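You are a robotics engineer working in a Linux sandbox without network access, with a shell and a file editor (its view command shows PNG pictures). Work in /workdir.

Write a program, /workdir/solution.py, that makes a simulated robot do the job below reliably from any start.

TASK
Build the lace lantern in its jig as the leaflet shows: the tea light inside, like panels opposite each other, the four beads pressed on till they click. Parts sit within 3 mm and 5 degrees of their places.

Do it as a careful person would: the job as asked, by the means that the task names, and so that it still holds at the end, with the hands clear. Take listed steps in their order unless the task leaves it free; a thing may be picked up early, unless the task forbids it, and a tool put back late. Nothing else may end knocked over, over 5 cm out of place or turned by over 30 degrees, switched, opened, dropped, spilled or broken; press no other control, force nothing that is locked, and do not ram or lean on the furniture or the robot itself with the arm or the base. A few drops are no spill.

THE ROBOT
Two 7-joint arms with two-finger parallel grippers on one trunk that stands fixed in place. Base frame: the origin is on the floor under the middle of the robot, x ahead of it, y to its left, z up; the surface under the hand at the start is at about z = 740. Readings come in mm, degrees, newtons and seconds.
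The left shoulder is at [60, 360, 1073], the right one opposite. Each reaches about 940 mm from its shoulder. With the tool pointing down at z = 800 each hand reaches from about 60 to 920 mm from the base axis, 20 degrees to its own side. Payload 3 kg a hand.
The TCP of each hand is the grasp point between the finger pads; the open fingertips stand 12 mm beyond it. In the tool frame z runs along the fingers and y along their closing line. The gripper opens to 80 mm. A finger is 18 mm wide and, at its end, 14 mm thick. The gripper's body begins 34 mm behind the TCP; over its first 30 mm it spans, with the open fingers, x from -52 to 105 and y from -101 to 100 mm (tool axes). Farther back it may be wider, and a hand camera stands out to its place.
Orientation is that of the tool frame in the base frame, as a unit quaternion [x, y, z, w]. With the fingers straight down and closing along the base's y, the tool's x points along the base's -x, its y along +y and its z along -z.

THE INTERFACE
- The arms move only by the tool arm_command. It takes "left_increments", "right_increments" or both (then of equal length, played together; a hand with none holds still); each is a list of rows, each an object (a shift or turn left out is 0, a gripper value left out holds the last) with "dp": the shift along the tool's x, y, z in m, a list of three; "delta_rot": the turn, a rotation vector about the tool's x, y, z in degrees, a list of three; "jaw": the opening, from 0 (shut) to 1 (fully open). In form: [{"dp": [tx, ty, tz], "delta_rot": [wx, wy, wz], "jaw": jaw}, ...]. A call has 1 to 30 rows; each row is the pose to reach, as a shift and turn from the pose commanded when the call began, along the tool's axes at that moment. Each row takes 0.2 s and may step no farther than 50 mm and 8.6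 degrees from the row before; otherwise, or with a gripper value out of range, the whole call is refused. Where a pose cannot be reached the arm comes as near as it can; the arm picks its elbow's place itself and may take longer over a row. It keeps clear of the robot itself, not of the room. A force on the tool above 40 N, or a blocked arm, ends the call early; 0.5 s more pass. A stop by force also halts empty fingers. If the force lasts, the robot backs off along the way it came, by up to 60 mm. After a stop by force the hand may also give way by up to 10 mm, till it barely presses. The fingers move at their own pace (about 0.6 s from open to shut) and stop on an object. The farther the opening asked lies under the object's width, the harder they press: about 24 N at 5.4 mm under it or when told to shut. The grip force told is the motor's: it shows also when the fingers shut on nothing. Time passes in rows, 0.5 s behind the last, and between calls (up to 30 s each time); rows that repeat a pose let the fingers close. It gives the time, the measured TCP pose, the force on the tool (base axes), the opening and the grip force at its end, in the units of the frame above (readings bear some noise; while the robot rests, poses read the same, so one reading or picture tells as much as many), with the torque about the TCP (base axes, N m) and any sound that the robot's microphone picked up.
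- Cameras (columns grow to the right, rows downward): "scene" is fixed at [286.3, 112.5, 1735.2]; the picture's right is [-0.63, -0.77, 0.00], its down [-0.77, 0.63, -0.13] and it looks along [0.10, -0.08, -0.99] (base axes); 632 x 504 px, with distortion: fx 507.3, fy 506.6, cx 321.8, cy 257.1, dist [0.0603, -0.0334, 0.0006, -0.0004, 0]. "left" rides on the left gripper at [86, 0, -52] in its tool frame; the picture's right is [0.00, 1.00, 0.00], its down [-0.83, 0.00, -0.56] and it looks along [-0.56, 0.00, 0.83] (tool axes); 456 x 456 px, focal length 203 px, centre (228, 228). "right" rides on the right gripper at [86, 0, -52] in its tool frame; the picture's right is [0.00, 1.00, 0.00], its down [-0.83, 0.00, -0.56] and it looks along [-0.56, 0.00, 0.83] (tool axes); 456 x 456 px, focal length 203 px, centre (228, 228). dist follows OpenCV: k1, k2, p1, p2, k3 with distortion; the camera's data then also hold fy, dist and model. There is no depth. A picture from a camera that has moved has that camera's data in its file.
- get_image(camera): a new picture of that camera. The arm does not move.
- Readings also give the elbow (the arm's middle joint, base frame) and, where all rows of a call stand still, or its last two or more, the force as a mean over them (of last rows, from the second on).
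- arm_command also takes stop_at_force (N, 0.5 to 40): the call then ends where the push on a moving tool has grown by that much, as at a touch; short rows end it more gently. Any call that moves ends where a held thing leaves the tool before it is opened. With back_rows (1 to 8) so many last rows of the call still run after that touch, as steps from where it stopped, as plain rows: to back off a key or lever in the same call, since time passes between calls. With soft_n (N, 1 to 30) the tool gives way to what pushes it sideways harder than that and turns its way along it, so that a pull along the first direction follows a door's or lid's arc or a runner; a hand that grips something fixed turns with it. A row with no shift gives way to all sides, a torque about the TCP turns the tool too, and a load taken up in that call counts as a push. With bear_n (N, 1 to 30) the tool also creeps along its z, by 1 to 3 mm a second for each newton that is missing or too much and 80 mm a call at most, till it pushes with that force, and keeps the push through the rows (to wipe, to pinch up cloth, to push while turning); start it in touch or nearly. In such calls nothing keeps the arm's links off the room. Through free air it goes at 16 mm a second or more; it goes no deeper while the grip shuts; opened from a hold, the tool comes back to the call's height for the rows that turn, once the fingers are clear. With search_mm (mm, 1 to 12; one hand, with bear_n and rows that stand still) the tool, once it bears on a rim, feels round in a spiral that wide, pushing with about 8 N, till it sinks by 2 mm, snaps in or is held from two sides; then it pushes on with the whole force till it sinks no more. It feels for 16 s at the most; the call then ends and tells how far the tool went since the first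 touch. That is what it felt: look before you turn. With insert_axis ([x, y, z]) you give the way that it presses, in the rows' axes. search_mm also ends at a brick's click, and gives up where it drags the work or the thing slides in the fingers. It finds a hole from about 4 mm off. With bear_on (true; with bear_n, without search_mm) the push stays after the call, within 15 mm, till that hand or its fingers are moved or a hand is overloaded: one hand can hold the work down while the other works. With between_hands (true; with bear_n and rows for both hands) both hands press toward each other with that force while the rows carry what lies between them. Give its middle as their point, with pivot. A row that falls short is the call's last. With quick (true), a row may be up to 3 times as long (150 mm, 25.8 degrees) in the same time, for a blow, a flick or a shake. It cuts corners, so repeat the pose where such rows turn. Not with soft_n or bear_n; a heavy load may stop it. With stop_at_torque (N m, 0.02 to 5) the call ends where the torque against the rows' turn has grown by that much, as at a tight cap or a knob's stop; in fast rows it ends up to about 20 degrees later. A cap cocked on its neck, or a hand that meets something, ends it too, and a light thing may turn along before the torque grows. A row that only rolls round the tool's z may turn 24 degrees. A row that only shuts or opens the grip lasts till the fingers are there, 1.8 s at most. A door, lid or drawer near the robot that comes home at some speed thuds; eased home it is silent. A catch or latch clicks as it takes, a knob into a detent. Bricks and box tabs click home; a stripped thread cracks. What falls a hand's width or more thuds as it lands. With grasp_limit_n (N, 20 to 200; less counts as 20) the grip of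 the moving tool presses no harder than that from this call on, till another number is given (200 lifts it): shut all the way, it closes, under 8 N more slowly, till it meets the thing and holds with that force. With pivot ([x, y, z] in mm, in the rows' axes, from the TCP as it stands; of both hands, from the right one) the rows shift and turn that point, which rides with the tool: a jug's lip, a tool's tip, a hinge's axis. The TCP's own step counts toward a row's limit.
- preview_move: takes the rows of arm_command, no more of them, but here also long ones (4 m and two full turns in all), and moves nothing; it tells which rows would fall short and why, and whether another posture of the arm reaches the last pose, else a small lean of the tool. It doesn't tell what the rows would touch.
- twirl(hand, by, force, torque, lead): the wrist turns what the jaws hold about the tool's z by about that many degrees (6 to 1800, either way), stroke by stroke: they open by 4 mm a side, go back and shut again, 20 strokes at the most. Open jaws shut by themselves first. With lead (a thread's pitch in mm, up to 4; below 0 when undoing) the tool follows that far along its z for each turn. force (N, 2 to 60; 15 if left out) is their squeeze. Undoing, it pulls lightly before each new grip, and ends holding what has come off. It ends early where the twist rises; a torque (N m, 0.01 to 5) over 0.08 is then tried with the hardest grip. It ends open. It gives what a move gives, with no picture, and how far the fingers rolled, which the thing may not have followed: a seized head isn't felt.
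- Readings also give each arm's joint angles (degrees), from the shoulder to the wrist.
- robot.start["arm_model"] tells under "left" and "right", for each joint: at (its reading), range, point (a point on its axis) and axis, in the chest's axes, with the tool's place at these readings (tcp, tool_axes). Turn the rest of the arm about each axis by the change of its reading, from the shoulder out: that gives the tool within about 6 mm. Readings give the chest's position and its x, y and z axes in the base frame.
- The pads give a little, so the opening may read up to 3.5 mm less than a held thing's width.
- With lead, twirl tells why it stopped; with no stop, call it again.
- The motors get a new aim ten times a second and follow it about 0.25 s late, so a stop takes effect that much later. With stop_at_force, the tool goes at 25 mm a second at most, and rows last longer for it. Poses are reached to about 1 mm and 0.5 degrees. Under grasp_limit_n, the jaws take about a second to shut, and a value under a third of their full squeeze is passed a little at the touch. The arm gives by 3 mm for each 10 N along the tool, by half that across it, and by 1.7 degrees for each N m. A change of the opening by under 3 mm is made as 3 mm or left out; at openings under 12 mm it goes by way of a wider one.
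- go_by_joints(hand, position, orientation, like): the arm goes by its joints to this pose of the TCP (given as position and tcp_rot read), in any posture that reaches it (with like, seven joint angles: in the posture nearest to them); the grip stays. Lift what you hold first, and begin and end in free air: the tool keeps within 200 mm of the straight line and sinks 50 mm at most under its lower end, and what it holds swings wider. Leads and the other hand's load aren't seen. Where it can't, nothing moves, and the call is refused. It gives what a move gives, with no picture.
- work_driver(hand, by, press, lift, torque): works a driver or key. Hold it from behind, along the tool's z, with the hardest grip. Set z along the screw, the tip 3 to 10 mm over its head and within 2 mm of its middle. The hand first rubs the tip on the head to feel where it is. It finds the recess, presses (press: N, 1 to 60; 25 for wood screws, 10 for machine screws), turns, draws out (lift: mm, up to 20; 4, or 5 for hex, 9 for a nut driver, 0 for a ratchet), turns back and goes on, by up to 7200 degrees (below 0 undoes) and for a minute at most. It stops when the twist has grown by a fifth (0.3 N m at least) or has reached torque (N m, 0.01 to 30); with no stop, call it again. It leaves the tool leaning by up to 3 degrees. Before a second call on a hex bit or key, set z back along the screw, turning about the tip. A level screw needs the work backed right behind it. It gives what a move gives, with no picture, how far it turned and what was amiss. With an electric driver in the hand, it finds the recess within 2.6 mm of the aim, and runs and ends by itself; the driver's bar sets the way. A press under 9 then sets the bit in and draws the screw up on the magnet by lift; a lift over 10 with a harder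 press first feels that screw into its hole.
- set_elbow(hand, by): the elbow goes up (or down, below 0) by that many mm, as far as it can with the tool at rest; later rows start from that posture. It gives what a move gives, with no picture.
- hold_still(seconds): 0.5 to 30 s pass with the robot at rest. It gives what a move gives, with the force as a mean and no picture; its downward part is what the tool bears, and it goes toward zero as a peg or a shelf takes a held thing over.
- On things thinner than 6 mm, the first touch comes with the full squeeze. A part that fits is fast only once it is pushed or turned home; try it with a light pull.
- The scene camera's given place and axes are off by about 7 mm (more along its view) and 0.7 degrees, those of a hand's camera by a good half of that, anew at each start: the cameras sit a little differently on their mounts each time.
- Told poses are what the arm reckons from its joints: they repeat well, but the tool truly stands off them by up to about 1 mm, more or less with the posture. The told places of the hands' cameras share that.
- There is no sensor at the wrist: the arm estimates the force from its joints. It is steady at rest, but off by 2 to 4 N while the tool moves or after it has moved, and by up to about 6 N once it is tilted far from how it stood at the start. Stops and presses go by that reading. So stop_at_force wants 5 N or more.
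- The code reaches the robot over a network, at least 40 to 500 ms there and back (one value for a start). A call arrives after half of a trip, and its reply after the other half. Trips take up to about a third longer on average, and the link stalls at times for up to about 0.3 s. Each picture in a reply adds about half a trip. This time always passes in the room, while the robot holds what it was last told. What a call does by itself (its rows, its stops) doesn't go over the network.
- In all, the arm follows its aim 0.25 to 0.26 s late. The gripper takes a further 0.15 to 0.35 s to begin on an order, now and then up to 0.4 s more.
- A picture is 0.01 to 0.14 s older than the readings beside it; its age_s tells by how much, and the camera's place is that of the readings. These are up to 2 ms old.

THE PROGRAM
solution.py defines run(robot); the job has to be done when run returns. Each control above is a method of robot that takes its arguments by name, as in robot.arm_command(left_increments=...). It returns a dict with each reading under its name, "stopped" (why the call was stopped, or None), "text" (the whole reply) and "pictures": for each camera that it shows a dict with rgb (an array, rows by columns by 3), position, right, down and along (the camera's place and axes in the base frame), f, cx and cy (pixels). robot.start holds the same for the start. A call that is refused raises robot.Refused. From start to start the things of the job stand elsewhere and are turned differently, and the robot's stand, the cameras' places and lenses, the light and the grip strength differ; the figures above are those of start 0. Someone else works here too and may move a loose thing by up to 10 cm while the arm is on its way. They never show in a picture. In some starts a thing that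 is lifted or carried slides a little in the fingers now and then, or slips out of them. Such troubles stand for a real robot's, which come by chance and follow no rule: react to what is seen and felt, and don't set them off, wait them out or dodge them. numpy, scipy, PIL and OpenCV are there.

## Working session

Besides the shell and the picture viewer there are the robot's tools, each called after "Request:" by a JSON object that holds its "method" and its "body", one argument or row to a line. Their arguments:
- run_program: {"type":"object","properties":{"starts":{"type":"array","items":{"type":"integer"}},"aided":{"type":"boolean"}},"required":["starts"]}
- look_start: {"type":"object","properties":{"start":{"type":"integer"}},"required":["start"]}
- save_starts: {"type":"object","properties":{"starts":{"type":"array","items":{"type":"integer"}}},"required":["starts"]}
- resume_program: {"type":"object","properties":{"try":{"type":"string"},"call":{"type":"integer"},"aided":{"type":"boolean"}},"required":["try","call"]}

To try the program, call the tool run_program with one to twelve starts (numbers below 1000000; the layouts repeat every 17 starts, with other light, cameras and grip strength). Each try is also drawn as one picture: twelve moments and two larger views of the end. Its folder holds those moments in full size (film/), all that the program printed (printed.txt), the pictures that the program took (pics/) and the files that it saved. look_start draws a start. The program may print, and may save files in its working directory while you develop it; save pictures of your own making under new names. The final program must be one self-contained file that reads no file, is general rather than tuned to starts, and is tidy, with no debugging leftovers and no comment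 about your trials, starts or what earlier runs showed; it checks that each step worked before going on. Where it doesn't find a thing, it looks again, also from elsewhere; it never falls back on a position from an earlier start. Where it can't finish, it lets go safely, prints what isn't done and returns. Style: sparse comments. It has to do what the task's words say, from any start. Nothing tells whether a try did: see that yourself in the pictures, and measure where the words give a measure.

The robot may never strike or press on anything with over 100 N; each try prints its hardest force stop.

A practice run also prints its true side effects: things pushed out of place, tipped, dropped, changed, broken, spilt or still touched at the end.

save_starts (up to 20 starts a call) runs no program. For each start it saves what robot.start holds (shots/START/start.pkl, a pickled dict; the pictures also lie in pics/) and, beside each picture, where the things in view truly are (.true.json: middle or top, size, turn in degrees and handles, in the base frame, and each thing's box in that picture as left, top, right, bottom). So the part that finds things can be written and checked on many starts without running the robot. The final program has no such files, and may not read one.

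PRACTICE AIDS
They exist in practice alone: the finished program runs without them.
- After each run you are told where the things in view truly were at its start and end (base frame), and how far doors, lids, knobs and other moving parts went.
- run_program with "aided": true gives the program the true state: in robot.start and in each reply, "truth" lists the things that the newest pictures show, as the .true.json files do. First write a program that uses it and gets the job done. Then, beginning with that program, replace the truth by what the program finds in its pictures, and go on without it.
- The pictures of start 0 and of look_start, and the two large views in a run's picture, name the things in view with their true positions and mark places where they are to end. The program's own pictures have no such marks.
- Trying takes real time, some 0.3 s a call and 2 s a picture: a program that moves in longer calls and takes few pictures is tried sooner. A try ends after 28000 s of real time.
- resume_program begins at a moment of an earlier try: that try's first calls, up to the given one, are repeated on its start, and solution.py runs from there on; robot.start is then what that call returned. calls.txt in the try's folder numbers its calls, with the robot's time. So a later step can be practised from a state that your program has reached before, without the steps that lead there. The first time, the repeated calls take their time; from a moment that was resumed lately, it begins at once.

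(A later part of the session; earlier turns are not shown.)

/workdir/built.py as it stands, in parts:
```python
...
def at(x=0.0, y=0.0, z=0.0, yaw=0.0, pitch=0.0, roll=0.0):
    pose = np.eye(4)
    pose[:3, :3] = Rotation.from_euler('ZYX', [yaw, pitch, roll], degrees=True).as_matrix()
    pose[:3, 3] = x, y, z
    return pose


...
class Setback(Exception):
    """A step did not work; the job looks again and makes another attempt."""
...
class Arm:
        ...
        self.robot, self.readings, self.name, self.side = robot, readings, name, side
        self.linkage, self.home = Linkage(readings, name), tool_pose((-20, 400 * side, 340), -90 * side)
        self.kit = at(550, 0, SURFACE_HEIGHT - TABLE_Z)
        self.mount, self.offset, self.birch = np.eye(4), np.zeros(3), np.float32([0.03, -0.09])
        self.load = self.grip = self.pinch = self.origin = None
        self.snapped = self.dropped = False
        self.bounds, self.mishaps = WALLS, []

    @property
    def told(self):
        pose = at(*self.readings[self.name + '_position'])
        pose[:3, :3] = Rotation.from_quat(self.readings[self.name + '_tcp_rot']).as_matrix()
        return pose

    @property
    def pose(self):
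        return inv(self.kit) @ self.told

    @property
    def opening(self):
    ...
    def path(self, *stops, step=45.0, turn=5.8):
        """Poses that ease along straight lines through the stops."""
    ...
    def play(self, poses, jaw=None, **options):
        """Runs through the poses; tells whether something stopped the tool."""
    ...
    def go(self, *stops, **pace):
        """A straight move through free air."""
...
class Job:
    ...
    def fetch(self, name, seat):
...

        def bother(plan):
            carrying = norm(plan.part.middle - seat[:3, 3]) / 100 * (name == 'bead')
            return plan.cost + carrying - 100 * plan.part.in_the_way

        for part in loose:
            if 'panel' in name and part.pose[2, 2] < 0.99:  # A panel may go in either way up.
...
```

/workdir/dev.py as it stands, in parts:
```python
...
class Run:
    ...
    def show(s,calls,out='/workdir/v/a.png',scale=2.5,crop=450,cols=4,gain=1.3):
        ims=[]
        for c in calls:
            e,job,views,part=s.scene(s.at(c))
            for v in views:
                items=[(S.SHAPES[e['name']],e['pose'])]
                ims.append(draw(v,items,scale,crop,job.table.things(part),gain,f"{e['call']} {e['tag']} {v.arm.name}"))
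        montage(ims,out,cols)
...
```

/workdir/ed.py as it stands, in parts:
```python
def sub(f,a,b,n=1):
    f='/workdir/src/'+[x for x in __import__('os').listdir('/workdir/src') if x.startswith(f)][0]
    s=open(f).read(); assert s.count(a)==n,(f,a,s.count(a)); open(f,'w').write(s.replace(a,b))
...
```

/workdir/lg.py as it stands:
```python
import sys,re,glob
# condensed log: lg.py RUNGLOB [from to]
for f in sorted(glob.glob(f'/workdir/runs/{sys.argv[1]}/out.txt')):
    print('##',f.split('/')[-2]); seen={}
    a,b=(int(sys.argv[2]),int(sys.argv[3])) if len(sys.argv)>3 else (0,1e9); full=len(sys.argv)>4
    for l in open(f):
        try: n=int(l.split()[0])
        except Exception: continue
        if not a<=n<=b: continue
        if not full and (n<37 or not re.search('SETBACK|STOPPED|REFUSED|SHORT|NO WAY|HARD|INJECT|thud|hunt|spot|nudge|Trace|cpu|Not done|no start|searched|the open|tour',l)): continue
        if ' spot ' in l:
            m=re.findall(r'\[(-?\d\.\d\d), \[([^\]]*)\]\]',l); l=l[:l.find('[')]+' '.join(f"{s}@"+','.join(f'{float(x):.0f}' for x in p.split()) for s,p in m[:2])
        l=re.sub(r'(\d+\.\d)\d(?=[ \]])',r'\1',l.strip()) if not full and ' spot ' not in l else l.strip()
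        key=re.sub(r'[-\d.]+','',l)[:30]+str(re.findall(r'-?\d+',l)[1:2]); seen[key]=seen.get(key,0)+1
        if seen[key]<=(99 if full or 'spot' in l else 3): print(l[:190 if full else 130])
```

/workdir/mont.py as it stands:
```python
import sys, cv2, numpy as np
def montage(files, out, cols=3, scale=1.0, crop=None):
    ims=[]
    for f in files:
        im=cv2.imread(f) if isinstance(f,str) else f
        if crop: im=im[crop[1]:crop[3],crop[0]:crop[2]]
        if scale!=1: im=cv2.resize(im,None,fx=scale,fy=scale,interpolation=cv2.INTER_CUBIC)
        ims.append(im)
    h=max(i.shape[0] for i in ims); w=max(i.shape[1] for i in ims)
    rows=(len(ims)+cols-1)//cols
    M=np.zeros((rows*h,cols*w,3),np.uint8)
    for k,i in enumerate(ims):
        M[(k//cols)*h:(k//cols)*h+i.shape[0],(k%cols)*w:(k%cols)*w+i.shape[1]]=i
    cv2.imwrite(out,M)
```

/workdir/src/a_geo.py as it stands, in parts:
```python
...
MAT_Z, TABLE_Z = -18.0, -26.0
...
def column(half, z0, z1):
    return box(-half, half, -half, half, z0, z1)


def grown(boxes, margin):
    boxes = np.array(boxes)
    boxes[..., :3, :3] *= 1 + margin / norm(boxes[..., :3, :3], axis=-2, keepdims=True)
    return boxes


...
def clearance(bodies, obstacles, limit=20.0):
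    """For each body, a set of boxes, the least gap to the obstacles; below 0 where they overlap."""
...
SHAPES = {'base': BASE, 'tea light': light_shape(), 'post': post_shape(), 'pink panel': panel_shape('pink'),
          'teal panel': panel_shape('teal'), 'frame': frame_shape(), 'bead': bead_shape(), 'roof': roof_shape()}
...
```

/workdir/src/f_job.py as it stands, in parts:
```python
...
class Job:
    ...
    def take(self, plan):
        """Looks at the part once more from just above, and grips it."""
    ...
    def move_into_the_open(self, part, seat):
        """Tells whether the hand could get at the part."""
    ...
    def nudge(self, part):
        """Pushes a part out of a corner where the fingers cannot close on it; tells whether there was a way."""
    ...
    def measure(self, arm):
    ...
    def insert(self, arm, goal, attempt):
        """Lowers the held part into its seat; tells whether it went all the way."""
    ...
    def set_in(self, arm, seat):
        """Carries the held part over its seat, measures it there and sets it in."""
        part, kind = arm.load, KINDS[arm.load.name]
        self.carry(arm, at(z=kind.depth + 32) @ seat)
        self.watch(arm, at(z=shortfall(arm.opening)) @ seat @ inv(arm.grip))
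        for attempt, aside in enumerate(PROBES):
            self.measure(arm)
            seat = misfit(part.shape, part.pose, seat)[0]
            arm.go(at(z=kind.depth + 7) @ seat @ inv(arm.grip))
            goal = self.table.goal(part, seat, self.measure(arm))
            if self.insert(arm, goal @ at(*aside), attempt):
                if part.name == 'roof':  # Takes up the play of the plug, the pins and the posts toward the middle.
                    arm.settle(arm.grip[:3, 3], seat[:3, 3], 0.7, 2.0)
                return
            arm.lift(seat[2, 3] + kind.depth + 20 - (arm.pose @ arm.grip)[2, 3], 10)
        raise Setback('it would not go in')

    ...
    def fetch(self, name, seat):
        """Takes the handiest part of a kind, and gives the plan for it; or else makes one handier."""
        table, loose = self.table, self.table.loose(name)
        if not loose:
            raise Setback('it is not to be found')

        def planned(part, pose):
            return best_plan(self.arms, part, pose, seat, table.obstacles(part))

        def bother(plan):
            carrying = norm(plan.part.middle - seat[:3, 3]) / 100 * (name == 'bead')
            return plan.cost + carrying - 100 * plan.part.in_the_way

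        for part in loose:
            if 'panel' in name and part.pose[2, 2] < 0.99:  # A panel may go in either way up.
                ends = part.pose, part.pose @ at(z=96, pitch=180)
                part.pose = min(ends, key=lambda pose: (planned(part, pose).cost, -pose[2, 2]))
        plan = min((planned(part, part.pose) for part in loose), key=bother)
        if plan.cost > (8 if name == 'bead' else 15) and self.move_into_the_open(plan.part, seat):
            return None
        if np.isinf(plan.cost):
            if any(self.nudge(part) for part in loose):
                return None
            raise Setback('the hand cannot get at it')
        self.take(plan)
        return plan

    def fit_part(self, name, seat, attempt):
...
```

```bash
cd /workdir; python3 lg.py '035_start120' 480 640 full | grep -v 'NO WAY' | cut -c1-230 | head -90; cat dev.py | head -80
```

```text
## 035_start120
480 height -0.24
484 check frame 0.65 [ 0.92 -0.43 -0.48 -0.13 -0.03 0.08]
484 placed 0.65
484 == bead 738.60
491 plan bead right 2.62 34 [ 29.88 -223.1 -8.22] grip [ 0. 0. 13.5] lean [0.05 0.03]
494 hover 0.63 0.55 [-1.22 -3.3 -0. 0. 0.02 -0. ] nearby [0.55, [-1.22 -3.3 -0. ]]
497 grip 14.60 [ 0.25 0.38 0.69 0.14 0.14 -0.05]
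502 watch 1.73 2.38 [112.21 220.71 238.24] [ 10. 11. 3. 115. 53. 68. -120.]
505 check frame 0.58 [ 1.71 -0.77 -0.3 0. 0.44 0.01]
505 check frame 0.62 [ 1.18 -0.24 -0.07 0.06 0.13 -0.05]
505 check frame 0.59 [ 1.31 -0.35 -0.09 0.1 -0.01 0.15]
505 held 0.14 [-0.3 -0.01 -0.77 0.01 -0.01 -0. ] 0.14 [-0.28 -0.02 -0.81 0.01 0. -0. ]
508 check frame 0.54 [ 1.74 -0.76 -0.21 0.09 0.6 0.02]
508 check frame 0.60 [ 1.17 -0.48 -0.14 -0.01 0.09 0.02]
508 check frame 0.54 [ 1.4 -0.12 0.12 0.09 0.07 0.09]
508 held 0.09 [-0.23 -0.07 -0.05 0. -0.02 -0. ] 0.11 [-0.34 0.09 -0.22 0. -0.15 -0. ]
508 check frame 0.54 [ 1.74 -0.76 -0.2 0.09 0.6 0.03]
510 height 9.25
511 searched 9.45 [ 1.17 -2.3 9.45 0.16 -0.27 -0.83]
515 check frame 0.56 [ 0.65 -0.88 -0.18 0.02 0.36 0.38]
515 check frame 0.61 [-0.18 -0.49 -0.09 0.08 0.01 0.39]
515 check frame 0.56 [-0.2 -0.63 -0.19 0.21 -0.02 0.25]
515 held 0.09 [ 0.71 -0.37 0.3 0.03 0.03 0. ] 0.05 [ 0.94 -0.42 0.21 0.04 0.02 0. ]
518 check frame 0.54 [ 0.74 -0.74 -0.19 0.13 0.48 0.29]
518 check frame 0.61 [-0.06 -0.62 -0.13 -0.02 -0.09 0.55]
518 check frame 0.56 [ 0.05 -0.39 0.03 0.01 -0.03 0.45]
518 held 0.06 [-0.32 -0.24 -0.14 0.03 -0.03 -0. ] 0.04 [-2.02 -0.15 0.98 0.02 -0.36 0. ]
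518 check frame 0.54 [ 0.74 -0.74 -0.19 0.13 0.48 0.29]
523 height 9.18
524 searched 9.18 [ 1.28 -3.4 9.18 -0.19 -0.07 -1.05]
528 check frame 0.56 [ 0.64 -1.07 -0.18 0.09 0.41 0.2 ]
528 check frame 0.62 [-0.13 -0.65 -0.06 0.11 0.01 0.11]
528 check frame 0.56 [-0.17 -0.91 -0.19 0.19 0.03 0.1 ]
528 held 0.08 [ 0.22 -0.31 0.16 0.02 0.01 -0. ] 0.03 [ 1.1 -0.36 -0.1 0.04 0.33 -0. ]
531 check frame 0.55 [ 0.59 -0.9 -0.11 0.1 0.36 0.19]
531 check frame 0.61 [-0.02 -0.75 -0.08 0.07 -0.06 0.28]
531 check frame 0.55 [-0.06 -0.75 -0.01 0.07 0.15 0.13]
531 held 0.05 [-0.34 -0.34 -0.17 0.02 -0.03 0. ] 0.05 [-1.96 -0.32 0.69 0.01 -0.18 0. ]
531 check frame 0.55 [ 0.59 -0.9 -0.1 0.1 0.36 0.18]
535 height 9.20
536 searched 9.20 [-1.13 -1.2 9.2 0.07 -0.18 0.47]
540 check frame 0.56 [ 0.32 -0.52 -0.15 0.19 0.52 0.13]
540 check frame 0.62 [-0.15 -0.25 -0.02 0.02 -0.21 0.52]
540 check frame 0.55 [-0.27 0.01 0.08 0.26 0.14 0.14]
540 held 0.03 [ 0.52 0.09 0.38 0.01 0.02 -0. ] -0.07 [ 1.33 0.07 1.99 0.01 0.2 -0. ]
543 check frame 0.54 [ 0.49 -0.57 -0.13 0.06 0.28 0.24]
543 check frame 0.61 [-0.24 -0.35 -0.06 -0.01 -0.19 0.51]
543 check frame 0.55 [-0.25 0. 0.11 0.05 0.06 0.33]
543 held 0.07 [-0.51 -0.16 -0.58 -0. -0.02 0. ] 0.07 [-1.39 -0.18 -0.17 -0. -0.1 0. ]
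543 check frame 0.54 [ 0.48 -0.57 -0.12 0.07 0.29 0.24]
545 height 9.40
546 searched 9.50 [-1.78 -0.46 9.5 -0.38 -0.4 -1.2 ]
550 check frame 0.57 [ 0.26 -1.14 -0.19 0.12 0.33 0.17]
550 check frame 0.63 [-0.24 -0.57 -0.02 0.13 0.08 0.04]
550 check frame 0.59 [-0.16 -0.57 0.03 0.01 0.05 0.27]
550 held 0.03 [ 0.43 0.11 0.14 -0. 0. 0. ] 0.03 [ 0.98 0.11 -0.11 0. 0.06 0. ]
553 check frame 0.55 [ 0.58 -1.09 -0.21 0.11 0.23 0.29]
553 check frame 0.62 [-0.08 -0.66 -0.03 0.01 -0.15 0.3 ]
553 check frame 0.56 [-0.14 -0.53 0.08 0.17 0.06 0.12]
553 held 0.11 [-0.27 -0.29 -0.3 0.01 -0.01 -0. ] 0.08 [-0.97 -0.38 0.1 0.02 -0.22 0. ]
553 check frame 0.55 [ 0.59 -1.09 -0.22 0.11 0.22 0.29]
556 height 9.57
557 searched 9.67 [ 1.49 -2.8 9.67 -0.15 -0.06 -1.06]
561 check frame 0.56 [ 0.44 -0.89 -0.15 0.13 0.31 0.18]
561 check frame 0.61 [-0.24 -0.57 -0.07 0.12 -0. 0.18]
561 check frame 0.58 [-0.19 -0.46 -0.02 0.07 -0. 0.2 ]
561 held 0.09 [ 0.46 0.05 0.11 -0. 0.01 -0. ] 0.05 [ 0.91 0.09 -0.17 -0.01 0.04 -0. ]
564 check frame 0.55 [ 0.58 -1. -0.25 0.13 0.37 0.25]
564 check frame 0.62 [-0.04 -0.62 -0.07 0.03 -0.15 0.4 ]
564 check frame 0.56 [-0.06 -0.67 -0.06 0.11 -0.07 0.24]
564 held 0.12 [-0.09 -0.41 -0.11 0.01 -0. -0. ] 0.07 [-1.39 -0.55 0.65 0.02 -0.22 0. ]
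564 check frame 0.55 [ 0.57 -1.01 -0.25 0.13 0.38 0.26]
567 height 9.56
568 searched 9.56 [ 0.79 -2.57 9.56 -0.05 -0.18 -1.09]
572 check frame 0.55 [ 0.5 -0.65 -0.08 0.14 0.4 0.35]
572 check frame 0.62 [-0.28 -0.35 -0.05 0.08 0.05 0.31]
572 check frame 0.56 [-0.18 -0.24 0.04 0.06 -0.01 0.41]
572 held 0.06 [ 0.5 -0.25 0.16 0.01 0.03 -0. ] 0.05 [ 0.48 -0.31 0.17 0.02 -0.01 0. ]
575 check frame 0.54 [ 0.63 -0.86 -0.17 -0.04 0.25 0.43]
575 check frame 0.63 [-0.07 -0.44 -0.01 -0. -0.22 0.62]
575 check frame 0.54 [-0.21 -0.33 0.06 0.21 0.14 0.34]
575 held 0.08 [ 0.15 -0.08 -0.3 0. 0.02 -0. ] 0.09 [ 0.49 -0.07 -0.48 0. 0.03 -0. ]
575 check frame 0.54 [ 0.63 -0.86 -0.17 -0.04 0.25 0.43]
577 height 9.80
578 searched 9.70 [-1.21 -0.45 9.7 0.15 -0.38 -1.2 ]
582 check frame 0.56 [ 0.39 -0.66 -0.15 0.23 0.56 0.55]
582 check frame 0.62 [-0.1 -0.37 -0.02 -0.02 -0.17 0.66]
582 check frame 0.56 [-0.26 -0.31 -0.02 0.23 0.18 0.49]
582 held 0.09 [ 0.06 0.05 0.23 0. -0.01 -0. ] 0.09 [-0.01 0.04 0.2 0. -0.22 0. ]
import os
os.environ.update(OMP_NUM_THREADS="1",OPENBLAS_NUM_THREADS="1")
import sys, types, pickle, glob, time, numpy as np, cv2
from mont import montage
np.set_printoptions(precision=2,suppress=True,linewidth=220)
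def source(): return ''.join(open(f).read() for f in sorted(glob.glob('/workdir/src/*.py')))
S=types.ModuleType('S'); open('/workdir/built.py','w').write(source()); exec(compile(source(),'/workdir/built.py','exec'),S.__dict__)
def load(run): return pickle.load(open(f'/workdir/runs/{run}/log.pkl','rb'))
def draw(view,items,scale=3,crop=None,boxes=None,gain=1.0,label=None,rot=True):
    im=cv2.resize(np.clip(view.rgb[...,::-1]*gain,0,255).astype(np.uint8),None,fx=scale,fy=scale,interpolation=cv2.INTER_CUBIC)
    allp=[]
    for shape,T in items:
        P,g,off,w=S.edge_matches(view,shape,T,np.zeros((0,4,4)) if boxes is None else boxes,1.5)
        uv=view.pixels(view.local(P)).T; allp.append(view.pixels(view.local(S.placed(T,shape.points))).T)
        for q,o,ww in zip(uv,off,w):
            cv2.circle(im,tuple(np.round(((q+.5)*scale-.5)*16).astype(int)),16,(0,255,0) if abs(o)<.6 and ww>.05 else (0,0,255),-1,cv2.LINE_AA,4)
    if crop:
        a=allp[0]; c=((a.min(0)+a.max(0))/2*scale).astype(int); c=np.clip(c,crop//2,im.shape[0]-crop//2)
        im=im[c[1]-crop//2:c[1]+crop//2,c[0]-crop//2:c[0]+crop//2]
    im=cv2.rotate(im,cv2.ROTATE_180) if rot else im.copy()
    if label: cv2.putText(im,label,(4,14),0,0.45,(0,255,255),1)
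    return im
class A:
    def __init__(s,n): s.name=n; s.kit=S.at(550,0,766); s.mount=np.eye(4); s.offset=np.zeros(3); s.told=np.eye(4); s.birch=np.array([0.03,-0.09])
def oldview(entry,arms):
    tag,h,pic,st=entry; hands=[]
    for n,a in arms.items():
        T=S.at(*st[n+'_position']); T[:3,:3]=S.Rotation.from_quat(st[n+'_tcp_rot']).as_matrix()
        hands.append((a,T@S.hand_boxes(st[n+'_gripper_width'])))
    v=S.View(pic,arms[h],hands); v.tag=tag; v.st=st
    v.tool=S.at(*st[h+'_position']); v.tool[:3,:3]=S.Rotation.from_quat(st[h+'_tcp_rot']).as_matrix()
    v.lever=v.told[:3,3]-v.tool[:3,3]
    return v
NONE=np.zeros((0,4,4))

KIND={'post':'post','pink lace':'pink panel','teal lace':'teal panel','tea light':'tea light','frame':'frame','roof':'roof','bead':'bead'}
def truth_parts(tr,B):
    out=[]
    for t in tr:
        k=[v for n,v in KIND.items() if n in t['name']]
        if not k: continue
        k=k[0]; c=np.array(t['centre'])-B; z=t['foot_top_z'][0]-B[2]+(12 if k=='post' else 0)
        out.append((k,S.at(c[0],c[1],z,t['yaw'])))
    return out
def setup(n):
    L=load(f'011_start{n}'); B,d=pickle.load(open('/workdir/cal11.pkl','rb'))[n]; arms={h:A(h) for h in d}
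    for h in d: arms[h].__dict__.update(d[h])
    V=[oldview(l,arms) for l in L]
    for v in V[:14]: S.anchor(v,NONE)
    tr={}
    for l in L[:14]:
        for t in l[3]['truth']: tr[(t['name'],tuple(t['centre']))]=t
    return B,arms,V,truth_parts(tr.values(),B)
def arms0():
    arms={h:A(h) for h in('left','right')}
    arms['right'].kit=S.at(503.6,-15.2,766.4,-.35); arms['right'].mount=S.twist([3.3,2.1,-6.9,-.28,0,-.28])
    arms['left'].kit=S.at(502.5,-13.5,765.3,-.23); arms['left'].mount=S.twist([1.4,1.45,5.14,.18,-.03,.35])
    return arms
S.log=lambda *a: None; S.keep=lambda *a,**k: None
class Run:
    def __init__(s,run):
        s.dir=glob.glob(f'/workdir/runs/{run}')[0]; d=pickle.load(open(s.dir+'/log.pkl','rb')); s.kept,s.calls=d['kept'],d['calls']
        fs=sorted((f for f in glob.glob(s.dir+'/pics/*.png') if not f.split('/')[-1].startswith('000')),key=lambda f:int(f.split('/')[-1].split('_')[0]))
        ns=[k+1 for k,c in enumerate(s.calls) if c[2]['pictures']]; assert len(ns)==len(fs),(len(ns),len(fs)); s.files=dict(zip(ns,fs))
    def pic(s,number,cam):
        p=dict(s.calls[number-1][2]['pictures'][cam]); p['rgb']=cv2.imread(s.files[number])[...,::-1]; p['number']=number; return p
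    def scene(s,k):
        e=s.kept[k] if isinstance(k,(int,np.integer)) else k
        job=S.Job.__new__(S.Job); job.readings=pickle.load(open('/workdir/shots/0/start.pkl','rb'))
        for c in s.calls[:e['call']]:
            if c[0]!='get_image' and c[0]!='preview_move': job.readings.update(c[2])
        job.arms=[S.Arm(None,job.readings,n,a['side']) for n,a in e['arms'].items()]
        for a in job.arms: a.__dict__.update(e['arms'][a.name])
        arms={a.name:a for a in job.arms}; views=[]
        for v in e['views']:
            w=S.View(s.pic(v['number'],v['arm']),arms[v['arm']],[(arms[n],h) for n,h in v['hands']]); w.locate(S.untwist(v['own_error'])); views.append(w)
        t=job.table=S.Table(); t.parts=[S.Part(*p) for p in e['parts']]; t.base=t.parts[0]; t.fixtures=list(e['fixtures']); t.mat=e['mat']
        return e,job,views,(t.parts[e['part']] if e['part'] is not None else None)
    def at(s,call): return min(range(len(s.kept)),key=lambda k:abs(s.kept[k]['call']-call))
    def show(s,calls,out='/workdir/v/a.png',scale=2.5,crop=450,cols=4,gain=1.3):
```

```bash
cd /workdir; sed -n 80,120p dev.py; cat > t60.py <<'E'
from dev import *
R=Run('035_start120')
R.show([505,508,518,531],scale=5,crop=400)
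E
python3 t60.py; python3 lg.py '035_start120' 582 680 full | grep -v 'NO WAY' | grep -v 'check frame' | cut -c1-200 | head -40
```

```text
    def show(s,calls,out='/workdir/v/a.png',scale=2.5,crop=450,cols=4,gain=1.3):
        ims=[]
        for c in calls:
            e,job,views,part=s.scene(s.at(c))
            for v in views:
                items=[(S.SHAPES[e['name']],e['pose'])]
                ims.append(draw(v,items,scale,crop,job.table.things(part),gain,f"{e['call']} {e['tag']} {v.arm.name}"))
        montage(ims,out,cols)
def wire(view,boxes,scale=3,centre=None,crop=500,gain=1.1,col=(0,255,0)):
    im=cv2.resize(np.clip(view.rgb[...,::-1]*gain,0,255).astype(np.uint8),None,fx=scale,fy=scale,interpolation=cv2.INTER_CUBIC)
    C=S.grid([-1,1],[-1,1],[-1,1]); px=lambda P:(view.pixels(view.local(P)).T+.5)*scale-.5
    for b in boxes:
        W=S.placed(b,C); q=px(W); z=S.placed(np.linalg.inv(view.pose),W)[:,2]
        for i in range(8):
            for j in range(i):
                if abs(C[i]-C[j]).sum()==2 and min(z[i],z[j])>10: cv2.line(im,tuple((q[i]*16).astype(int)),tuple((q[j]*16).astype(int)),col,1,cv2.LINE_AA,4)
    if centre is not None:
        c=np.clip(px(np.array([centre]))[0].astype(int),crop//2,im.shape[0]-crop//2); im=im[c[1]-crop//2:c[1]+crop//2,c[0]-crop//2:c[0]+crop//2]
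    return cv2.rotate(im,cv2.ROTATE_180)
def truth_job(n):
    import json
    tr={}
    for f in glob.glob(f'/workdir/shots/{n}/pics/*.true.json'):
        d=json.load(open(f)); d=d if isinstance(d,list) else d.get('things',d.get('truth'))
        for t in d: tr[(t['name'],tuple(t['centre']))]=t
    tr=list(tr.values()); B=np.array([t['centre'] for t in tr if 'frame' in t['name']][0],float)+[110,-230,0]; B[2]=766
    class Rb: start=pickle.load(open(f'/workdir/shots/{n}/start.pkl','rb'))
    J=S.Job(Rb); J.leaf=(172,0); ly=0; T=J.table; T.mat=S.box(-188.5,108.5,-348,348,-26,-18)
    for a in J.arms: a.kit=S.at(*B)
    for t in tr:
        c=np.array(t['centre'])-B
        if 'leaflet' in t['name']:
            yaw=t['yaw']+90; x=c[0]+np.tan(np.radians(yaw))*c[1]-np.tan(np.radians(30))*(c[2]+26)/np.cos(np.radians(yaw))
            J.leaf=x-LEAF,yaw; ly=c[1]-np.sin(np.radians(yaw))*100
    T.fixtures.append(S.at(J.leaf[0],0,-26,J.leaf[1],30)@S.at(y=ly)@S.box(0,60,-235,235,-40,305))
    for k,Q in truth_parts(tr,B):
        if k=='bead' and Q[2,3]<-26.6: Q=S.at(Q[0,3],Q[1,3],-18,{6:153,10:0}.get(n,int(c[1]*7)%360),90)@S.at(z=-9.8)
        if k in('bead','roof','tea light','frame'): T.parts.append(S.Part(k,Q))
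    T.parts+=[S.Part('post',S.at(x,y,-4)) for x in (0,60) for y in (130,190)]+[S.Part(k+' panel',S.at(x,-160,-18,90)) for k,x in (('teal',-81),('pink',-29),('teal',23),('pink',75))]
    T.note_holders(); return J
LEAF=27
## 035_start120
582 held 0.09 [ 0.06 0.05 0.23 0. -0.01 -0. ] 0.09 [-0.01 0.04 0.2 0. -0.22 0. ]
585 held -0.10 [ 0.59 -0.13 0.43 -0.01 0.01 0. ] 0.10 [ 0.35 -0.11 -2.04 -0. 0.15 0. ]
587 height 11.41
588 searched 11.61 [ 1.25 -3.13 11.61 -0.11 0.11 -0.87]
590 SETBACK bead it would not go in
609 spot bead 0.69@31,-223,-18,-0,-0,0 0.66@31,-223,-18,-0,-0,0
609 plan bead right 2.67 34 [ 30.69 -223.49 -8.44] grip [ 0.38 1.43 19.37] lean [10.01 10. ]
612 hover 0.69 0.58 [-0.63 -1.8 0.03 -0.07 0. -0. ] nearby [0.58, [-0.64 -1.83 0.03]]
615 grip 14.60 [-0.03 -0.32 0.24 0.42 -0.25 0.05]
621 held 0.17 [-0.43 0.01 -0.28 0.02 -0.07 0. ] 0.12 [-0.61 -0.02 -0.17 0.03 -0.26 0. ]
624 held 0.13 [-0.58 0.01 0.09 0.02 -0.14 0. ] 0.12 [-1.36 -0.06 0.73 0.05 -0.68 0. ]
627 height 1.02
628 HEARD [heard: snap]
628 pressed -0.49 True
633 check bead 0.33 [ 0.78 -0.49 -0.16 0.09 0.04 0. ]
633 placed 0.33
633 == bead 1037.90
636 plan bead right 3.48 34 [-136.36 -62.73 -8.21] grip [ 0. -0. 13.5] lean [0.04 0.03]
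641 hover 0.74 0.46 [-1.85 -1.8 -0.02 -0. 0.01 0. ] nearby [0.46, [-1.85 -1.79 -0.02]]
644 grip 15.10 [-0.37 0.39 -0.21 -0.07 0.07 0.15]
649 watch 2.55 2.55 [ 94.35 194.07 238.59] [ 15. 11. -0. 114. 47. 77. -126.]
652 held 0.13 [-0.37 -0.06 0.32 0. -0.06 -0. ] 0.12 [-0.82 -0.09 0.54 0.01 -0.59 0. ]
655 held 0.03 [-0.44 -0.13 -0.41 -0. -0.05 0. ] 0.01 [-1.04 -0.13 -0.16 -0.01 -0.46 -0. ]
658 height 1.13
659 HEARD [heard: snap]
659 pressed -0.37 True
664 check bead 0.21 [ 1.03 -0.66 -0.19 0.03 0.26 0. ]
664 placed 0.21
664 == bead 1077.80
668 plan bead left 3.31 34 [-148.8 40.66 -8.29] grip [ 0. -0. 13.5] lean [0.1 0.03]
673 hover 0.80 0.70 [ 0.32 -0.07 0.04 0.03 0.03 0. ] nearby [0.70, [ 0.3 -0.05 0.05]]
676 grip 15.30 [-0.05 0.09 -0.04 0.26 -0.02 -0.41]
```

View /workdir/v/a.png

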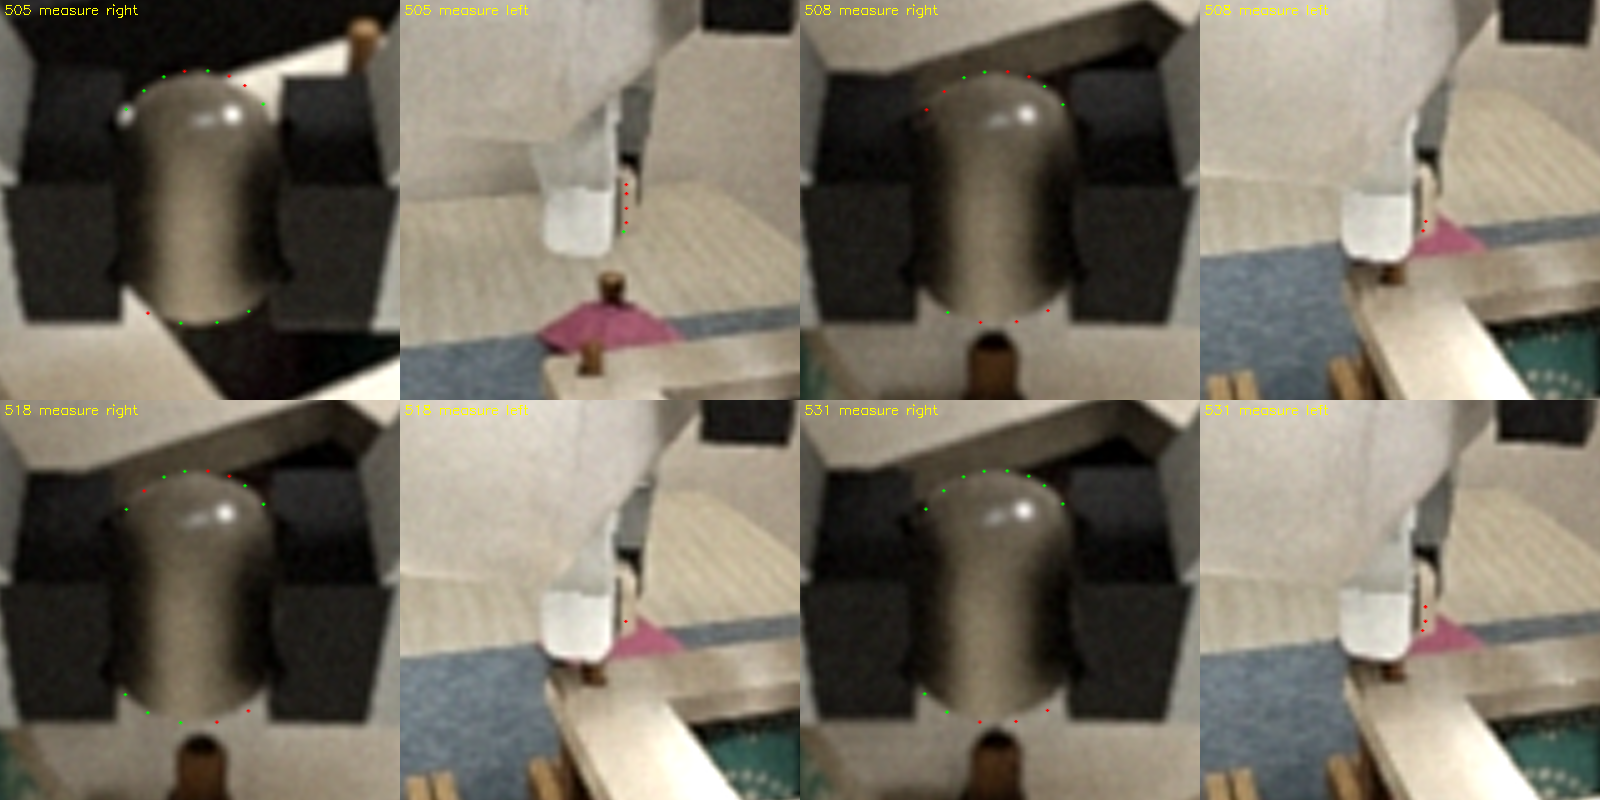

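```bash
cd /workdir; cat t48.py; python3 t48.py '03[2-5]_*' | tail -50; cat src/c_find.py
```

```text
import re,glob,sys,collections
for pat in sys.argv[1:]:
    res=collections.defaultdict(list)
    for f in sorted(glob.glob(f'/workdir/runs/{pat}/out.txt')):
        cur=None;s=''
        for l in open(f):
            w=l.split()
            if len(w)>2 and w[1]=='==':
                if cur and s: res[cur].append(s)
                cur=w[2] if w[2] not in('pink','teal') else 'panel'; s=''
            elif len(w)>2 and w[1]=='height': s+='o' if float(w[2])<(6 if cur in('post','bead') else 3.9) else 'x'
            elif 'no start' in l: s+='n'
            elif ' searched ' in l: s+='S' if float(w[2])<6 else 's'
            elif 'SETBACK' in l: s+='|'
    print(pat)
    for k,v in res.items(): print(' ',k,dict(collections.Counter(x.strip('|') for x in v)))
03[2-5]_*
  tea {'o': 36}
  post {'o': 122, 'xS': 19, 'xsxS': 1, 'xsxS|o': 1, '': 1}
  panel {'o': 136, 'xn|o': 1, '': 1}
  frame {'o': 34}
  bead {'o': 130, 'xS': 4, 'xso': 1, 'xsxsxsxsxsxsxsxs|o': 1}
  roof {'o': 33, 'xo': 1}


# Finding things

def misfit(shape, pose, seat):
    """The seat turned the way that is nearest to the pose, and how far the pose is off it in mm and degrees."""
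    options = seat @ shape.turns
    seat = options[np.argmax((options[:, :3, :3] * pose[:3, :3]).sum((1, 2)))]
    if shape.round:
        seat = seat @ at(yaw=untwist(inv(seat) @ pose)[5])
    return seat, norm(placed(pose, shape.middle) - placed(seat, shape.middle)), norm(untwist(inv(seat) @ pose)[3:])


def around(point, reach):
    return point[0] - reach, point[0] + reach, point[1] - reach, point[1] + reach


def refine(shape, pose, views, boxes, shift, tilted=False):
    """The best pose, with its score, within some mm of the given one; unless tilted, on the same support."""
    turn = np.degrees(shift / norm((placed(pose, shape.points) - placed(pose, shape.middle))[:, :2], axis=1).max())
    yaw = 0 if shape.round and pose[2, 2] > 0.99 else turn
    spread = np.array([shift, shift, shift * tilted, turn * tilted, turn * tilted, yaw])
    best = sorted(views, key=lambda view: -outline_evidence(shape, pose[None], view, 2)[1, 0])[:6]
    pose = climb(shape, pose, best, spread, np.geomspace(max(shift, 1.5), 1.0, 5 + 3 * tilted))
    pose = fit(shape, pose, best, boxes, [1, 1, 0.2 + tilted, 0.5 + 2 * tilted, 0.5 + 2 * tilted, 0.01 + yaw / 3])
    return distinct_score(shape, pose[None], views, 1.2)[0], pose


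def ground(points, mat):
    """The height of the mat or the table under the points."""
    return np.where(np.abs(placed(inv(grown(mat, 4)), points)[..., :2]).max(-1) < 1, MAT_Z, TABLE_Z)


def likeliest(shape, poses, views, count):
    if len(poses) <= count:
        return poses
    return poses[np.argsort(outline_score(shape, poses, views, 0.6 * shape.step, 0.3))[-count:]]


def tinted(shape, points, views):
    """Which sets of points have the shape's colour."""
    colour, least = colour_score(shape.colours[0], points, views), 0.45 if shape.colours[0] == 'pale' else 0.27
    return colour > max(least, (least + 0.15) * colour.max(initial=0) * (points.shape[1] > 1))


def headings(shape, rest):
    """The yaws worth trying for a shape that turns about its first core point."""
    reach = norm((placed(rest, shape.points) - placed(rest, shape.core[0]))[:, :2], axis=1).max()
    return np.arange(0, 360 / len(shape.turns) if abs(rest[2, 2]) > 0.99 else 360, np.degrees(1.5 * shape.step / reach))


def resting_poses(shape, rest, views, area, mat):
    """The likeliest poses on a grid over the area, with the shape in one rest on the mat or the table."""
    pivot = placed(rest, shape.core[0])
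    spots = grid(np.arange(*area[:2], shape.step), np.arange(*area[2:], shape.step), [pivot[2]])
    spots[:, 2] += ground(spots, mat)
    spots = spots[tinted(shape, spots[:, None], views)]
    poses = shifted(spots) @ at(*-pivot) @ rest
    if shape.radius < 15:
        poses = likeliest(shape, poses, views, 3000)
        poses = poses[np.argsort(distinct_score(shape, poses, views, 0.6 * shape.step, 0.3))[-500:]]
    turns = np.array([inv(rest) @ at(*pivot, yaw) @ at(*-pivot) @ rest for yaw in headings(shape, rest)])
    poses = (poses[:, None] @ turns).reshape(-1, 4, 4)
    poses[:, 2, 3] = rest[2, 3] + ground(placed(poses, shape.middle[None])[:, 0], mat)
    return likeliest(shape, poses[tinted(shape, placed(poses, shape.core), views)], views, 1500)


class Relief:
    """The height of the table and the things on it, by the millimetre."""

    def __init__(self, boxes):
        self.heights, corners = np.full((1600, 1600), TABLE_Z, np.float32), placed(boxes, grid(*[(-1, 1)] * 3))
        for points in corners[np.argsort(corners[..., 2].max(1))]:
            cv2.fillConvexPoly(self.heights, cv2.convexHull(np.int32(points[:, 1::-1] + 800.5)), points[:, 2].max())

    def under(self, spots, offsets=np.zeros(3)):
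        """The height under each of the offsets from each spot."""
        cells = [np.int32(np.round(points[..., :2]) @ (1600, 1)) for points in (spots + 800, offsets)]
        return self.heights.take(np.add.outer(*cells))


def fallen_poses(shape, tilts, views, area, relief):
    """The likeliest poses on a grid over the area, with the shape come to rest on whatever is there."""
    spots = grid(np.arange(*area[:2], shape.step), np.arange(*area[2:], shape.step), [0])
    spots[:, 2] = relief.under(spots)
    levels = np.outer(np.arange(2, 2 * shape.radius, 8), UP)
    spots = spots[np.any([tinted(shape, spots[:, None] + level, views) for level in levels], 0)]
    poses = [NOTHING]
    for yaw in headings(shape, tilts[0]):
        turned = at(yaw=yaw) @ tilts @ at(*-shape.core[0])
        filling = placed(turned, shape.filling)
        lifts = (relief.under(spots, filling) - np.float32(filling[..., 2])).max(-1)
        middles = lifts + placed(turned, shape.middle[None])[:, 0, 2]
        for tilt in np.argsort(middles, 1).T[:2]:
            shifts = np.c_[spots[:, :2], lifts[np.arange(len(spots)), tilt], 0 * spots]
            poses.append((twist(shifts) @ turned[tilt])[shifts[:, 2] < 160])
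    poses = np.concatenate(poses)
    return likeliest(shape, poses[tinted(shape, placed(poses, shape.core), views)], views, 1500)


def wedged_poses(shape, views, area):
    """The likeliest poses of a coloured shape that is caught at any height and angle over the area."""
    axes = np.arange(*area[:2], 4), np.arange(*area[2:], 4), np.arange(TABLE_Z, 190, 4)
    cells, random = grid(*axes), np.random.default_rng(0)
    volume = colour_score(shape.colours[0], cells[:, None], views)
    seeds = cells[np.argsort(volume)[-1500:]]
    volume = np.pad(volume.reshape([len(axis) for axis in axes]), 1)
    draws = np.c_[random.choice(seeds, 60000), Rotation.random(60000, random).as_rotvec(degrees=True)]
    poses = twist(draws) @ at(*-shape.core[0])
    for spread in (5, 3, 0):
        index = np.clip(np.int32((placed(poses, shape.core) - cells[0]) / 4 + 1.5), 0, np.array(volume.shape) - 1)
        poses = poses[np.argsort(volume[tuple(index.T)].sum(0))[-4000:]]
        poses = likeliest(shape, poses, views, 400 if spread else 1000)
        if spread:
            changes = at(*shape.middle) @ twist(random.normal(0, spread, (16000, 6))) @ at(*-shape.middle)
            poses = np.repeat(poses, 40, 0) @ changes
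    return poses


def fits_in(shape, pose, boxes):
    heart = pose @ at(*shape.core[0]) @ column(0.1, -0.1, 0.1)
    return clearance((pose @ shape.solid)[None], boxes)[0] > -3 and clearance(heart[None, None], boxes)[0] > 2


def search(shape, poses, views, boxes, count=1, tilted=False):
    """The best scores and poses of so many shapes, starting from the given poses."""
    poses = poses[clearance(poses[:, None] @ shape.solid, boxes, 0.0) > -shape.step]
    scores = distinct_score(shape, poses, views, 0.6 * shape.step)
    middles = placed(poses, shape.middle[None])[:, 0]
    tried, found = [], []
    for _ in range(3 + 6 * count):
        if scores.max(initial=0) <= (0.6 * found[count - 1][0] if len(found) >= count else 0.05):
            break
        best = np.argmax(scores)
        alike = (poses[:, :3, 2] @ poses[best, :3, 2] > 0.8) & (norm(middles - middles[best], axis=1) < 2 * shape.step)
        scores[alike] = 0
        tried.append(refine(shape, poses[best], views, boxes, 0.7 * shape.step, tilted))
        found = []
        for score, pose in sorted(tried, key=lambda entry: -entry[0]):
            if fits_in(shape, pose, np.concatenate([boxes] + [other @ shape.boxes for _, other in found])):
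                found.append((score, pose))
        for score, pose in found:
            scores[(norm(middles - placed(pose, shape.middle), axis=1) < 3 * shape.step) & (scores < 0.7 * score)] = 0
    return found[:count]


def base_in(view):
    """The base's pose as one picture shows it, if it does; unlike the frame, it has no hole in its middle."""
    view.block(NOTHING)
    poses = resting_poses(BASE, at(z=-MAT_Z), [view], around((0, 0), 250), column(900, TABLE_Z, MAT_Z))
    for score, pose in search(BASE, poses, [view], NOTHING, 3):
        log('base', score, untwist(pose))  #dbg
        if score > 0.4 and colour_score('pale', placed(pose[None], grid([-10, 10], [-10, 10], [0])), [view])[0] > 0.35:
            return misfit(BASE, np.eye(4), at(*pose[:2, 3], 0, untwist(pose)[5]))[0]
    return None


def find_mat(views):
    """The mat under the kit, as a box."""
    xs, ys = np.arange(-300.0, 250, 2), np.arange(-480.0, 480, 3)
    blue = colour_score('blue', grid(xs, ys, [MAT_Z])[:, None], views).reshape(len(xs), -1) > 0.4
    xs, ys = xs[blue.sum(1) > 60], ys[blue.sum(0) > 60]
    return box(xs.min() + 1, xs.max() - 1, ys.min() + 1, ys.max() - 1, TABLE_Z, MAT_Z)


def agreement(points, views, blur):
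    """For each set of points, how well the pictures agree on the detail there."""
    total, squares = 0, 0
    for view in views:
        detail = np.tanh(3.3 * sum(cv2.split(view.logs(blur) - view.logs(4 * blur))))
        local = view.local(points)
        pixels = view.pixels(local)
        values = (sample(detail, pixels) * view.sees(local, pixels)).reshape(len(points), -1)
        total, squares = total + values, squares + values ** 2
    return (total ** 2).sum(1) / (squares.sum(1) + 1)


def find_leaflet(views):
    """The leaning sheet behind the kit, as a box behind the plane on which the pictures agree best."""
    sheet = grid([0], np.linspace(-150, 150, 45), np.linspace(20, 160, 20))
    best = np.array([180.0, 0.0, 31.0])
    for blur, steps in ((3.0, grid(range(-60, 61, 6), range(-15, 16, 3), [-4, 0, 4])),
                        (1.5, grid(*[range(-3, 4)] * 3) * [2, 1, 1.5]),
                        (1.0, grid(*[range(-2, 3)] * 3) * [1, 0.5, 0.7])):
        planes = np.array([at(x, 0, TABLE_Z, yaw, lean) for x, yaw, lean in best + steps])
        best = best + steps[np.argmax(agreement(placed(planes, sheet), views, blur))]
    plane, columns = at(best[0], 0, TABLE_Z, best[1], best[2]), np.arange(-450.0, 451, 3)
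    points = placed(plane, grid([0], columns, np.linspace(15, 250, 60))).reshape(len(columns), -1, 3)
    gains = np.convolve(np.clip(agreement(points, views, 1.0), 0, 3), np.ones(140), 'same')
    return plane @ at(y=columns[np.argmax(gains)]) @ box(0, 150, -235, 235, -40, 305)


def changed_places(before, after, kit, boxes, vacated):
    """Where two pictures of the fixed camera differ, other than at the vacated boxes; the biggest change first."""
    old, new = (cv2.GaussianBlur(np.log(picture['rgb'] + np.float32(10)), (0, 0), 1.0) for picture in (before, after))
    change = np.abs(new - old - np.median(new - old, (0, 1))).max(2)
    mask = cv2.morphologyEx(np.uint8(change > 0.13), cv2.MORPH_OPEN, np.ones((3, 3)))
    if not len(rows):
        return []
    lens = np.array([[after['f'], 0, after['cx']], [0, after.get('fy', after['f']), after['cy']], [0, 0, 1]])
    distortion = np.array(after.get('dist', [0.0] * 5))
    slopes = cv2.undistortPoints(np.c_[columns, rows][:, None] + 0.5, lens, distortion)[:, 0]
    eye = placed(inv(kit), after['position'])
    rays = np.c_[slopes, np.ones(len(rows))] @ np.array([after['right'], after['down'], after['along']]) @ kit[:3, :3]
    points = eye + rays * np.minimum(first_hit(eye, rays, boxes), 1e4)[:, None]
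    mask[rows, columns] = np.isinf(first_hit(eye, rays, vacated)) & (np.abs(points) < (230, 500, 150)).all(1)
    count, labels = cv2.connectedComponents(cv2.dilate(mask, np.ones((5, 5))))
    blobs = [(labels * mask)[rows, columns] == k for k in range(1, count)]
    blobs.sort(key=lambda blob: -change[rows, columns][blob].sum())
    return [np.median(points[blob], 0) for blob in blobs if blob.sum() > 8]
```

```bash
cd /workdir; cat ed.py; rm -rf src_v8t; cp -r src src_v8t; cat > e70.py <<'E'
from ed import *
sub('f_',"""            carrying = norm(plan.part.middle - seat[:3, 3]) / 100 * (name == 'bead')
            return plan.cost + carrying - 100 * plan.part.in_the_way
""","""            carrying = norm(plan.part.middle - seat[:3, 3]) / 100 * (name == 'bead')
            return not plan.part.in_the_way, plan.cost + carrying
""")
sub('f_',"""        plan = min((planned(part, part.pose) for part in loose), key=bother)
        if plan.cost > (8 if name == 'bead' else 15) and self.move_into_the_open(plan.part, seat):
            return None
        if np.isinf(plan.cost):
            if any(self.nudge(part) for part in loose):
                return None
            raise Setback('the hand cannot get at it')
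        self.take(plan)
        return plan
""","""        for plan in sorted((planned(part, part.pose) for part in loose), key=bother):
            if plan.cost > (8 if name == 'bead' else 15) and self.move_into_the_open(plan.part, seat):
                return None
            if np.isfinite(plan.cost):
                self.take(plan)
                return plan
            if self.nudge(plan.part):
                return None
            if plan.part.in_the_way:
                break
        raise Setback('the hand cannot get at it')
""")
sub('f_',"""            arm.go(at(z=kind.depth + 7) @ seat @ inv(arm.grip))
            goal = self.table.goal(part, seat, self.measure(arm))
            if self.insert(arm, goal @ at(*aside), attempt):
""","""            blocked = arm.play(arm.path(at(z=kind.depth + 7) @ seat @ inv(arm.grip), step=6), stop_at_force=10)
            goal = self.table.goal(part, seat, self.measure(arm))
            if not blocked and self.insert(arm, goal @ at(*aside), attempt):
""")
E
python3 e70.py; python3 build.py; grep -n "blocked" src/f_job.py | cut -c1-150
```

```text
def sub(f,a,b,n=1):
    f='/workdir/src/'+[x for x in __import__('os').listdir('/workdir/src') if x.startswith(f)][0]
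    s=open(f).read(); assert s.count(a)==n,(f,a,s.count(a)); open(f,'w').write(s.replace(a,b))
def between(f,a,b,new):
    f='/workdir/src/'+[x for x in __import__('os').listdir('/workdir/src') if x.startswith(f)][0]
    s=open(f).read(); i=s.index(a); j=s.index(b,i+1) if b else len(s); open(f,'w').write(s[:i]+new+s[j:])
2062 lines
390:            blocked = arm.play(arm.path(at(z=kind.depth + 7) @ seat @ inv(arm.grip), step=6), stop_at_force=10)
392:            if not blocked and self.insert(arm, goal @ at(*aside), attempt):
```

```bash
cd /workdir; grep -n "in_the_way" src/*.py | cut -c1-140; grep -n "^def grown" -A4 src/a_geo.py; cat > e71.py <<'E'
from ed import *
sub('e_',"""    @property
    def in_the_way(self):
        return clearance((self.pose @ self.shape.boxes)[None], column(60, MAT_Z, 150)[None])[0] < 0
""","""    def overlaps(self, boxes):
        return clearance((self.pose @ self.shape.boxes)[None], boxes)[0] < 0
""")
sub('f_',"""        def bother(plan):
            carrying = norm(plan.part.middle - seat[:3, 3]) / 100 * (name == 'bead')
            return not plan.part.in_the_way, plan.cost + carrying
""","""        def bother(plan):
            \"\"\"A part that lies where the lantern is to stand comes first.\"\"\"
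            carrying = norm(plan.part.middle - seat[:3, 3]) / 100 * (name == 'bead')
            return not plan.part.overlaps(column(60, MAT_Z, 150)[None]), plan.cost + carrying
""")
sub('f_',"""            if plan.part.in_the_way:
""","""            if plan.part.overlaps(grown(seat @ SHAPES[name].boxes, 2)):
""")
E
python3 e71.py; python3 build.py; cat runs/035_start119/calls.txt | sed -n 170,192p | cut -c1-150; cat x_restore.py | head -40; cat shim.py
```

```text
src/e_kit.py:108:    def in_the_way(self):
src/f_job.py:424:            return not plan.part.in_the_way, plan.cost + carrying
src/f_job.py:438:            if plan.part.in_the_way:
94:def grown(boxes, margin):
95-    boxes = np.array(boxes)
96-    boxes[..., :3, :3] *= 1 + margin / norm(boxes[..., :3, :3], axis=-2, keepdims=True)
97-    return boxes
98-
2062 lines
170 265.6 s arm_command
171 268.4 s arm_command
172 269.6 s arm_command
173 270.9 s arm_command
174 272.2 s arm_command
175 274.6 s go_by_joints
176 277.8 s go_by_joints
177 279.3 s arm_command
178 279.4 s get_image
179 282.8 s go_by_joints
180 285.8 s go_by_joints
181 285.9 s get_image
182 288.3 s go_by_joints
183 288.4 s get_image
184 291.3 s go_by_joints
185 291.4 s get_image
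186 293.7 s go_by_joints
187 293.8 s get_image
188 308.7 s go_by_joints
189 310.1 s arm_command
190 310.2 s get_image
191 311.6 s arm_command
192 314.3 s arm_command

def _restore(robot, run, call):
    d = _pickle.load(open(f'/workdir/runs/{run}/log.pkl', 'rb'))
    start = dict(d['start'])
    for c in d['calls'][:call]:
        if c[0] not in ('get_image', 'preview_move'): start.update(c[2])
    robot.start = start
    job = Job(robot)
    e = [e for e in d['kept'] if e['call'] <= call][-1]
    for a in job.arms: a.__dict__.update(e['arms'][a.name])
    for arm, idle in (job.arms, job.arms[::-1]):
        arm.bounds = np.r_[WALLS, grown(idle.bodies(idle.postures(idle.home[None]))[0], 15)]
    t = job.table; t.parts = [Part(*p) for p in e['parts']]; t.base = t.parts[0]; t.fixtures = list(e['fixtures']); t.mat = e['mat']
    for p in t.parts: p.sure = True
    return job


import pickle as _pickle, traceback as _tb, time as _time
np.set_printoptions(precision=2, suppress=True, linewidth=250)
_KEPT, _CALLS, _F, _CAP, _print = [], [], [], 1400, print
def print(*a):
    if str(a[0]).startswith(('Not', 'The l')): _print(*a); log(*a)
def _fmt(a):
    if isinstance(a, (float, np.floating)): return '%.2f' % a
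    if isinstance(a, (list, tuple)): return '[' + ', '.join(map(_fmt, a)) + ']'
    return ' '.join(str(a).split())
def log(*a):
    if not _F: _F.append(open('out.txt', 'w'))
    _print(len(_CALLS), *map(_fmt, a), file=_F[0]); _F[0].flush()
def keep(tag, job, views, part=None, **data):
    _KEPT.append(dict(tag=tag, call=len(_CALLS), arms={a.name: dict(kit=a.kit, mount=a.mount, offset=a.offset, birch=a.birch, side=a.side) for a in job.arms},
                      views=[dict(number=v.number, arm=v.arm.name, hands=[(a.name, h) for a, h in v.told_hands], own_error=v.own_error) for v in views],
                      parts=[(p.name, p.pose.copy(), p.score, p.seat) for p in job.table.parts], part=job.table.parts.index(part) if part in job.table.parts else None,
                      fixtures=list(job.table.fixtures), mat=job.table.mat, **{'name': part and part.name, **data}))
_HARD = []
class _Rec:
    def __init__(s, robot): s.r, s.start, s.Refused = robot, robot.start, robot.Refused
    def __getattr__(s, name):
        def call(**kw):
            if len(_CALLS) > _CAP: raise RuntimeError('dev cap')
            out = getattr(s.r, name)(**kw)
            _CALLS.append((name, {k: v for k, v in kw.items() if 'increments' not in k}, dict(out, pictures={c: {k: v for k, v in p.items() if k != 'rgb'} for c, p in out['pictures'].items()})))
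            for p in out['pictures'].values(): p['number'] = len(_CALLS)
            if 'hardest press' in out['text'] and 'hardest press' not in _CALLS[-2][2]['text'] and not _HARD: _HARD.append(1); log('HARD', out['text'].partition('hardest press')[2][:60])
            if 'heard' in out['text']: log('HEARD', [l for l in out['text'].split('\n') if l.startswith('heard')])
            return out
        return call
_run = run
def run(robot):
    import cProfile, resource
    pr = cProfile.Profile()
    try:
        pr.runcall(_run, _Rec(robot))
    except Exception:
        log(_tb.format_exc()); _print(_tb.format_exc()[-300:])
    finally:
        log('cpu', _time.process_time(), resource.getrusage(0).ru_maxrss / 1e3); pr.dump_stats('prof.out')
        _pickle.dump(dict(kept=_KEPT, calls=_CALLS, start={k: v for k, v in robot.start.items() if k != 'pictures'}), open('log.pkl', 'wb'))
```

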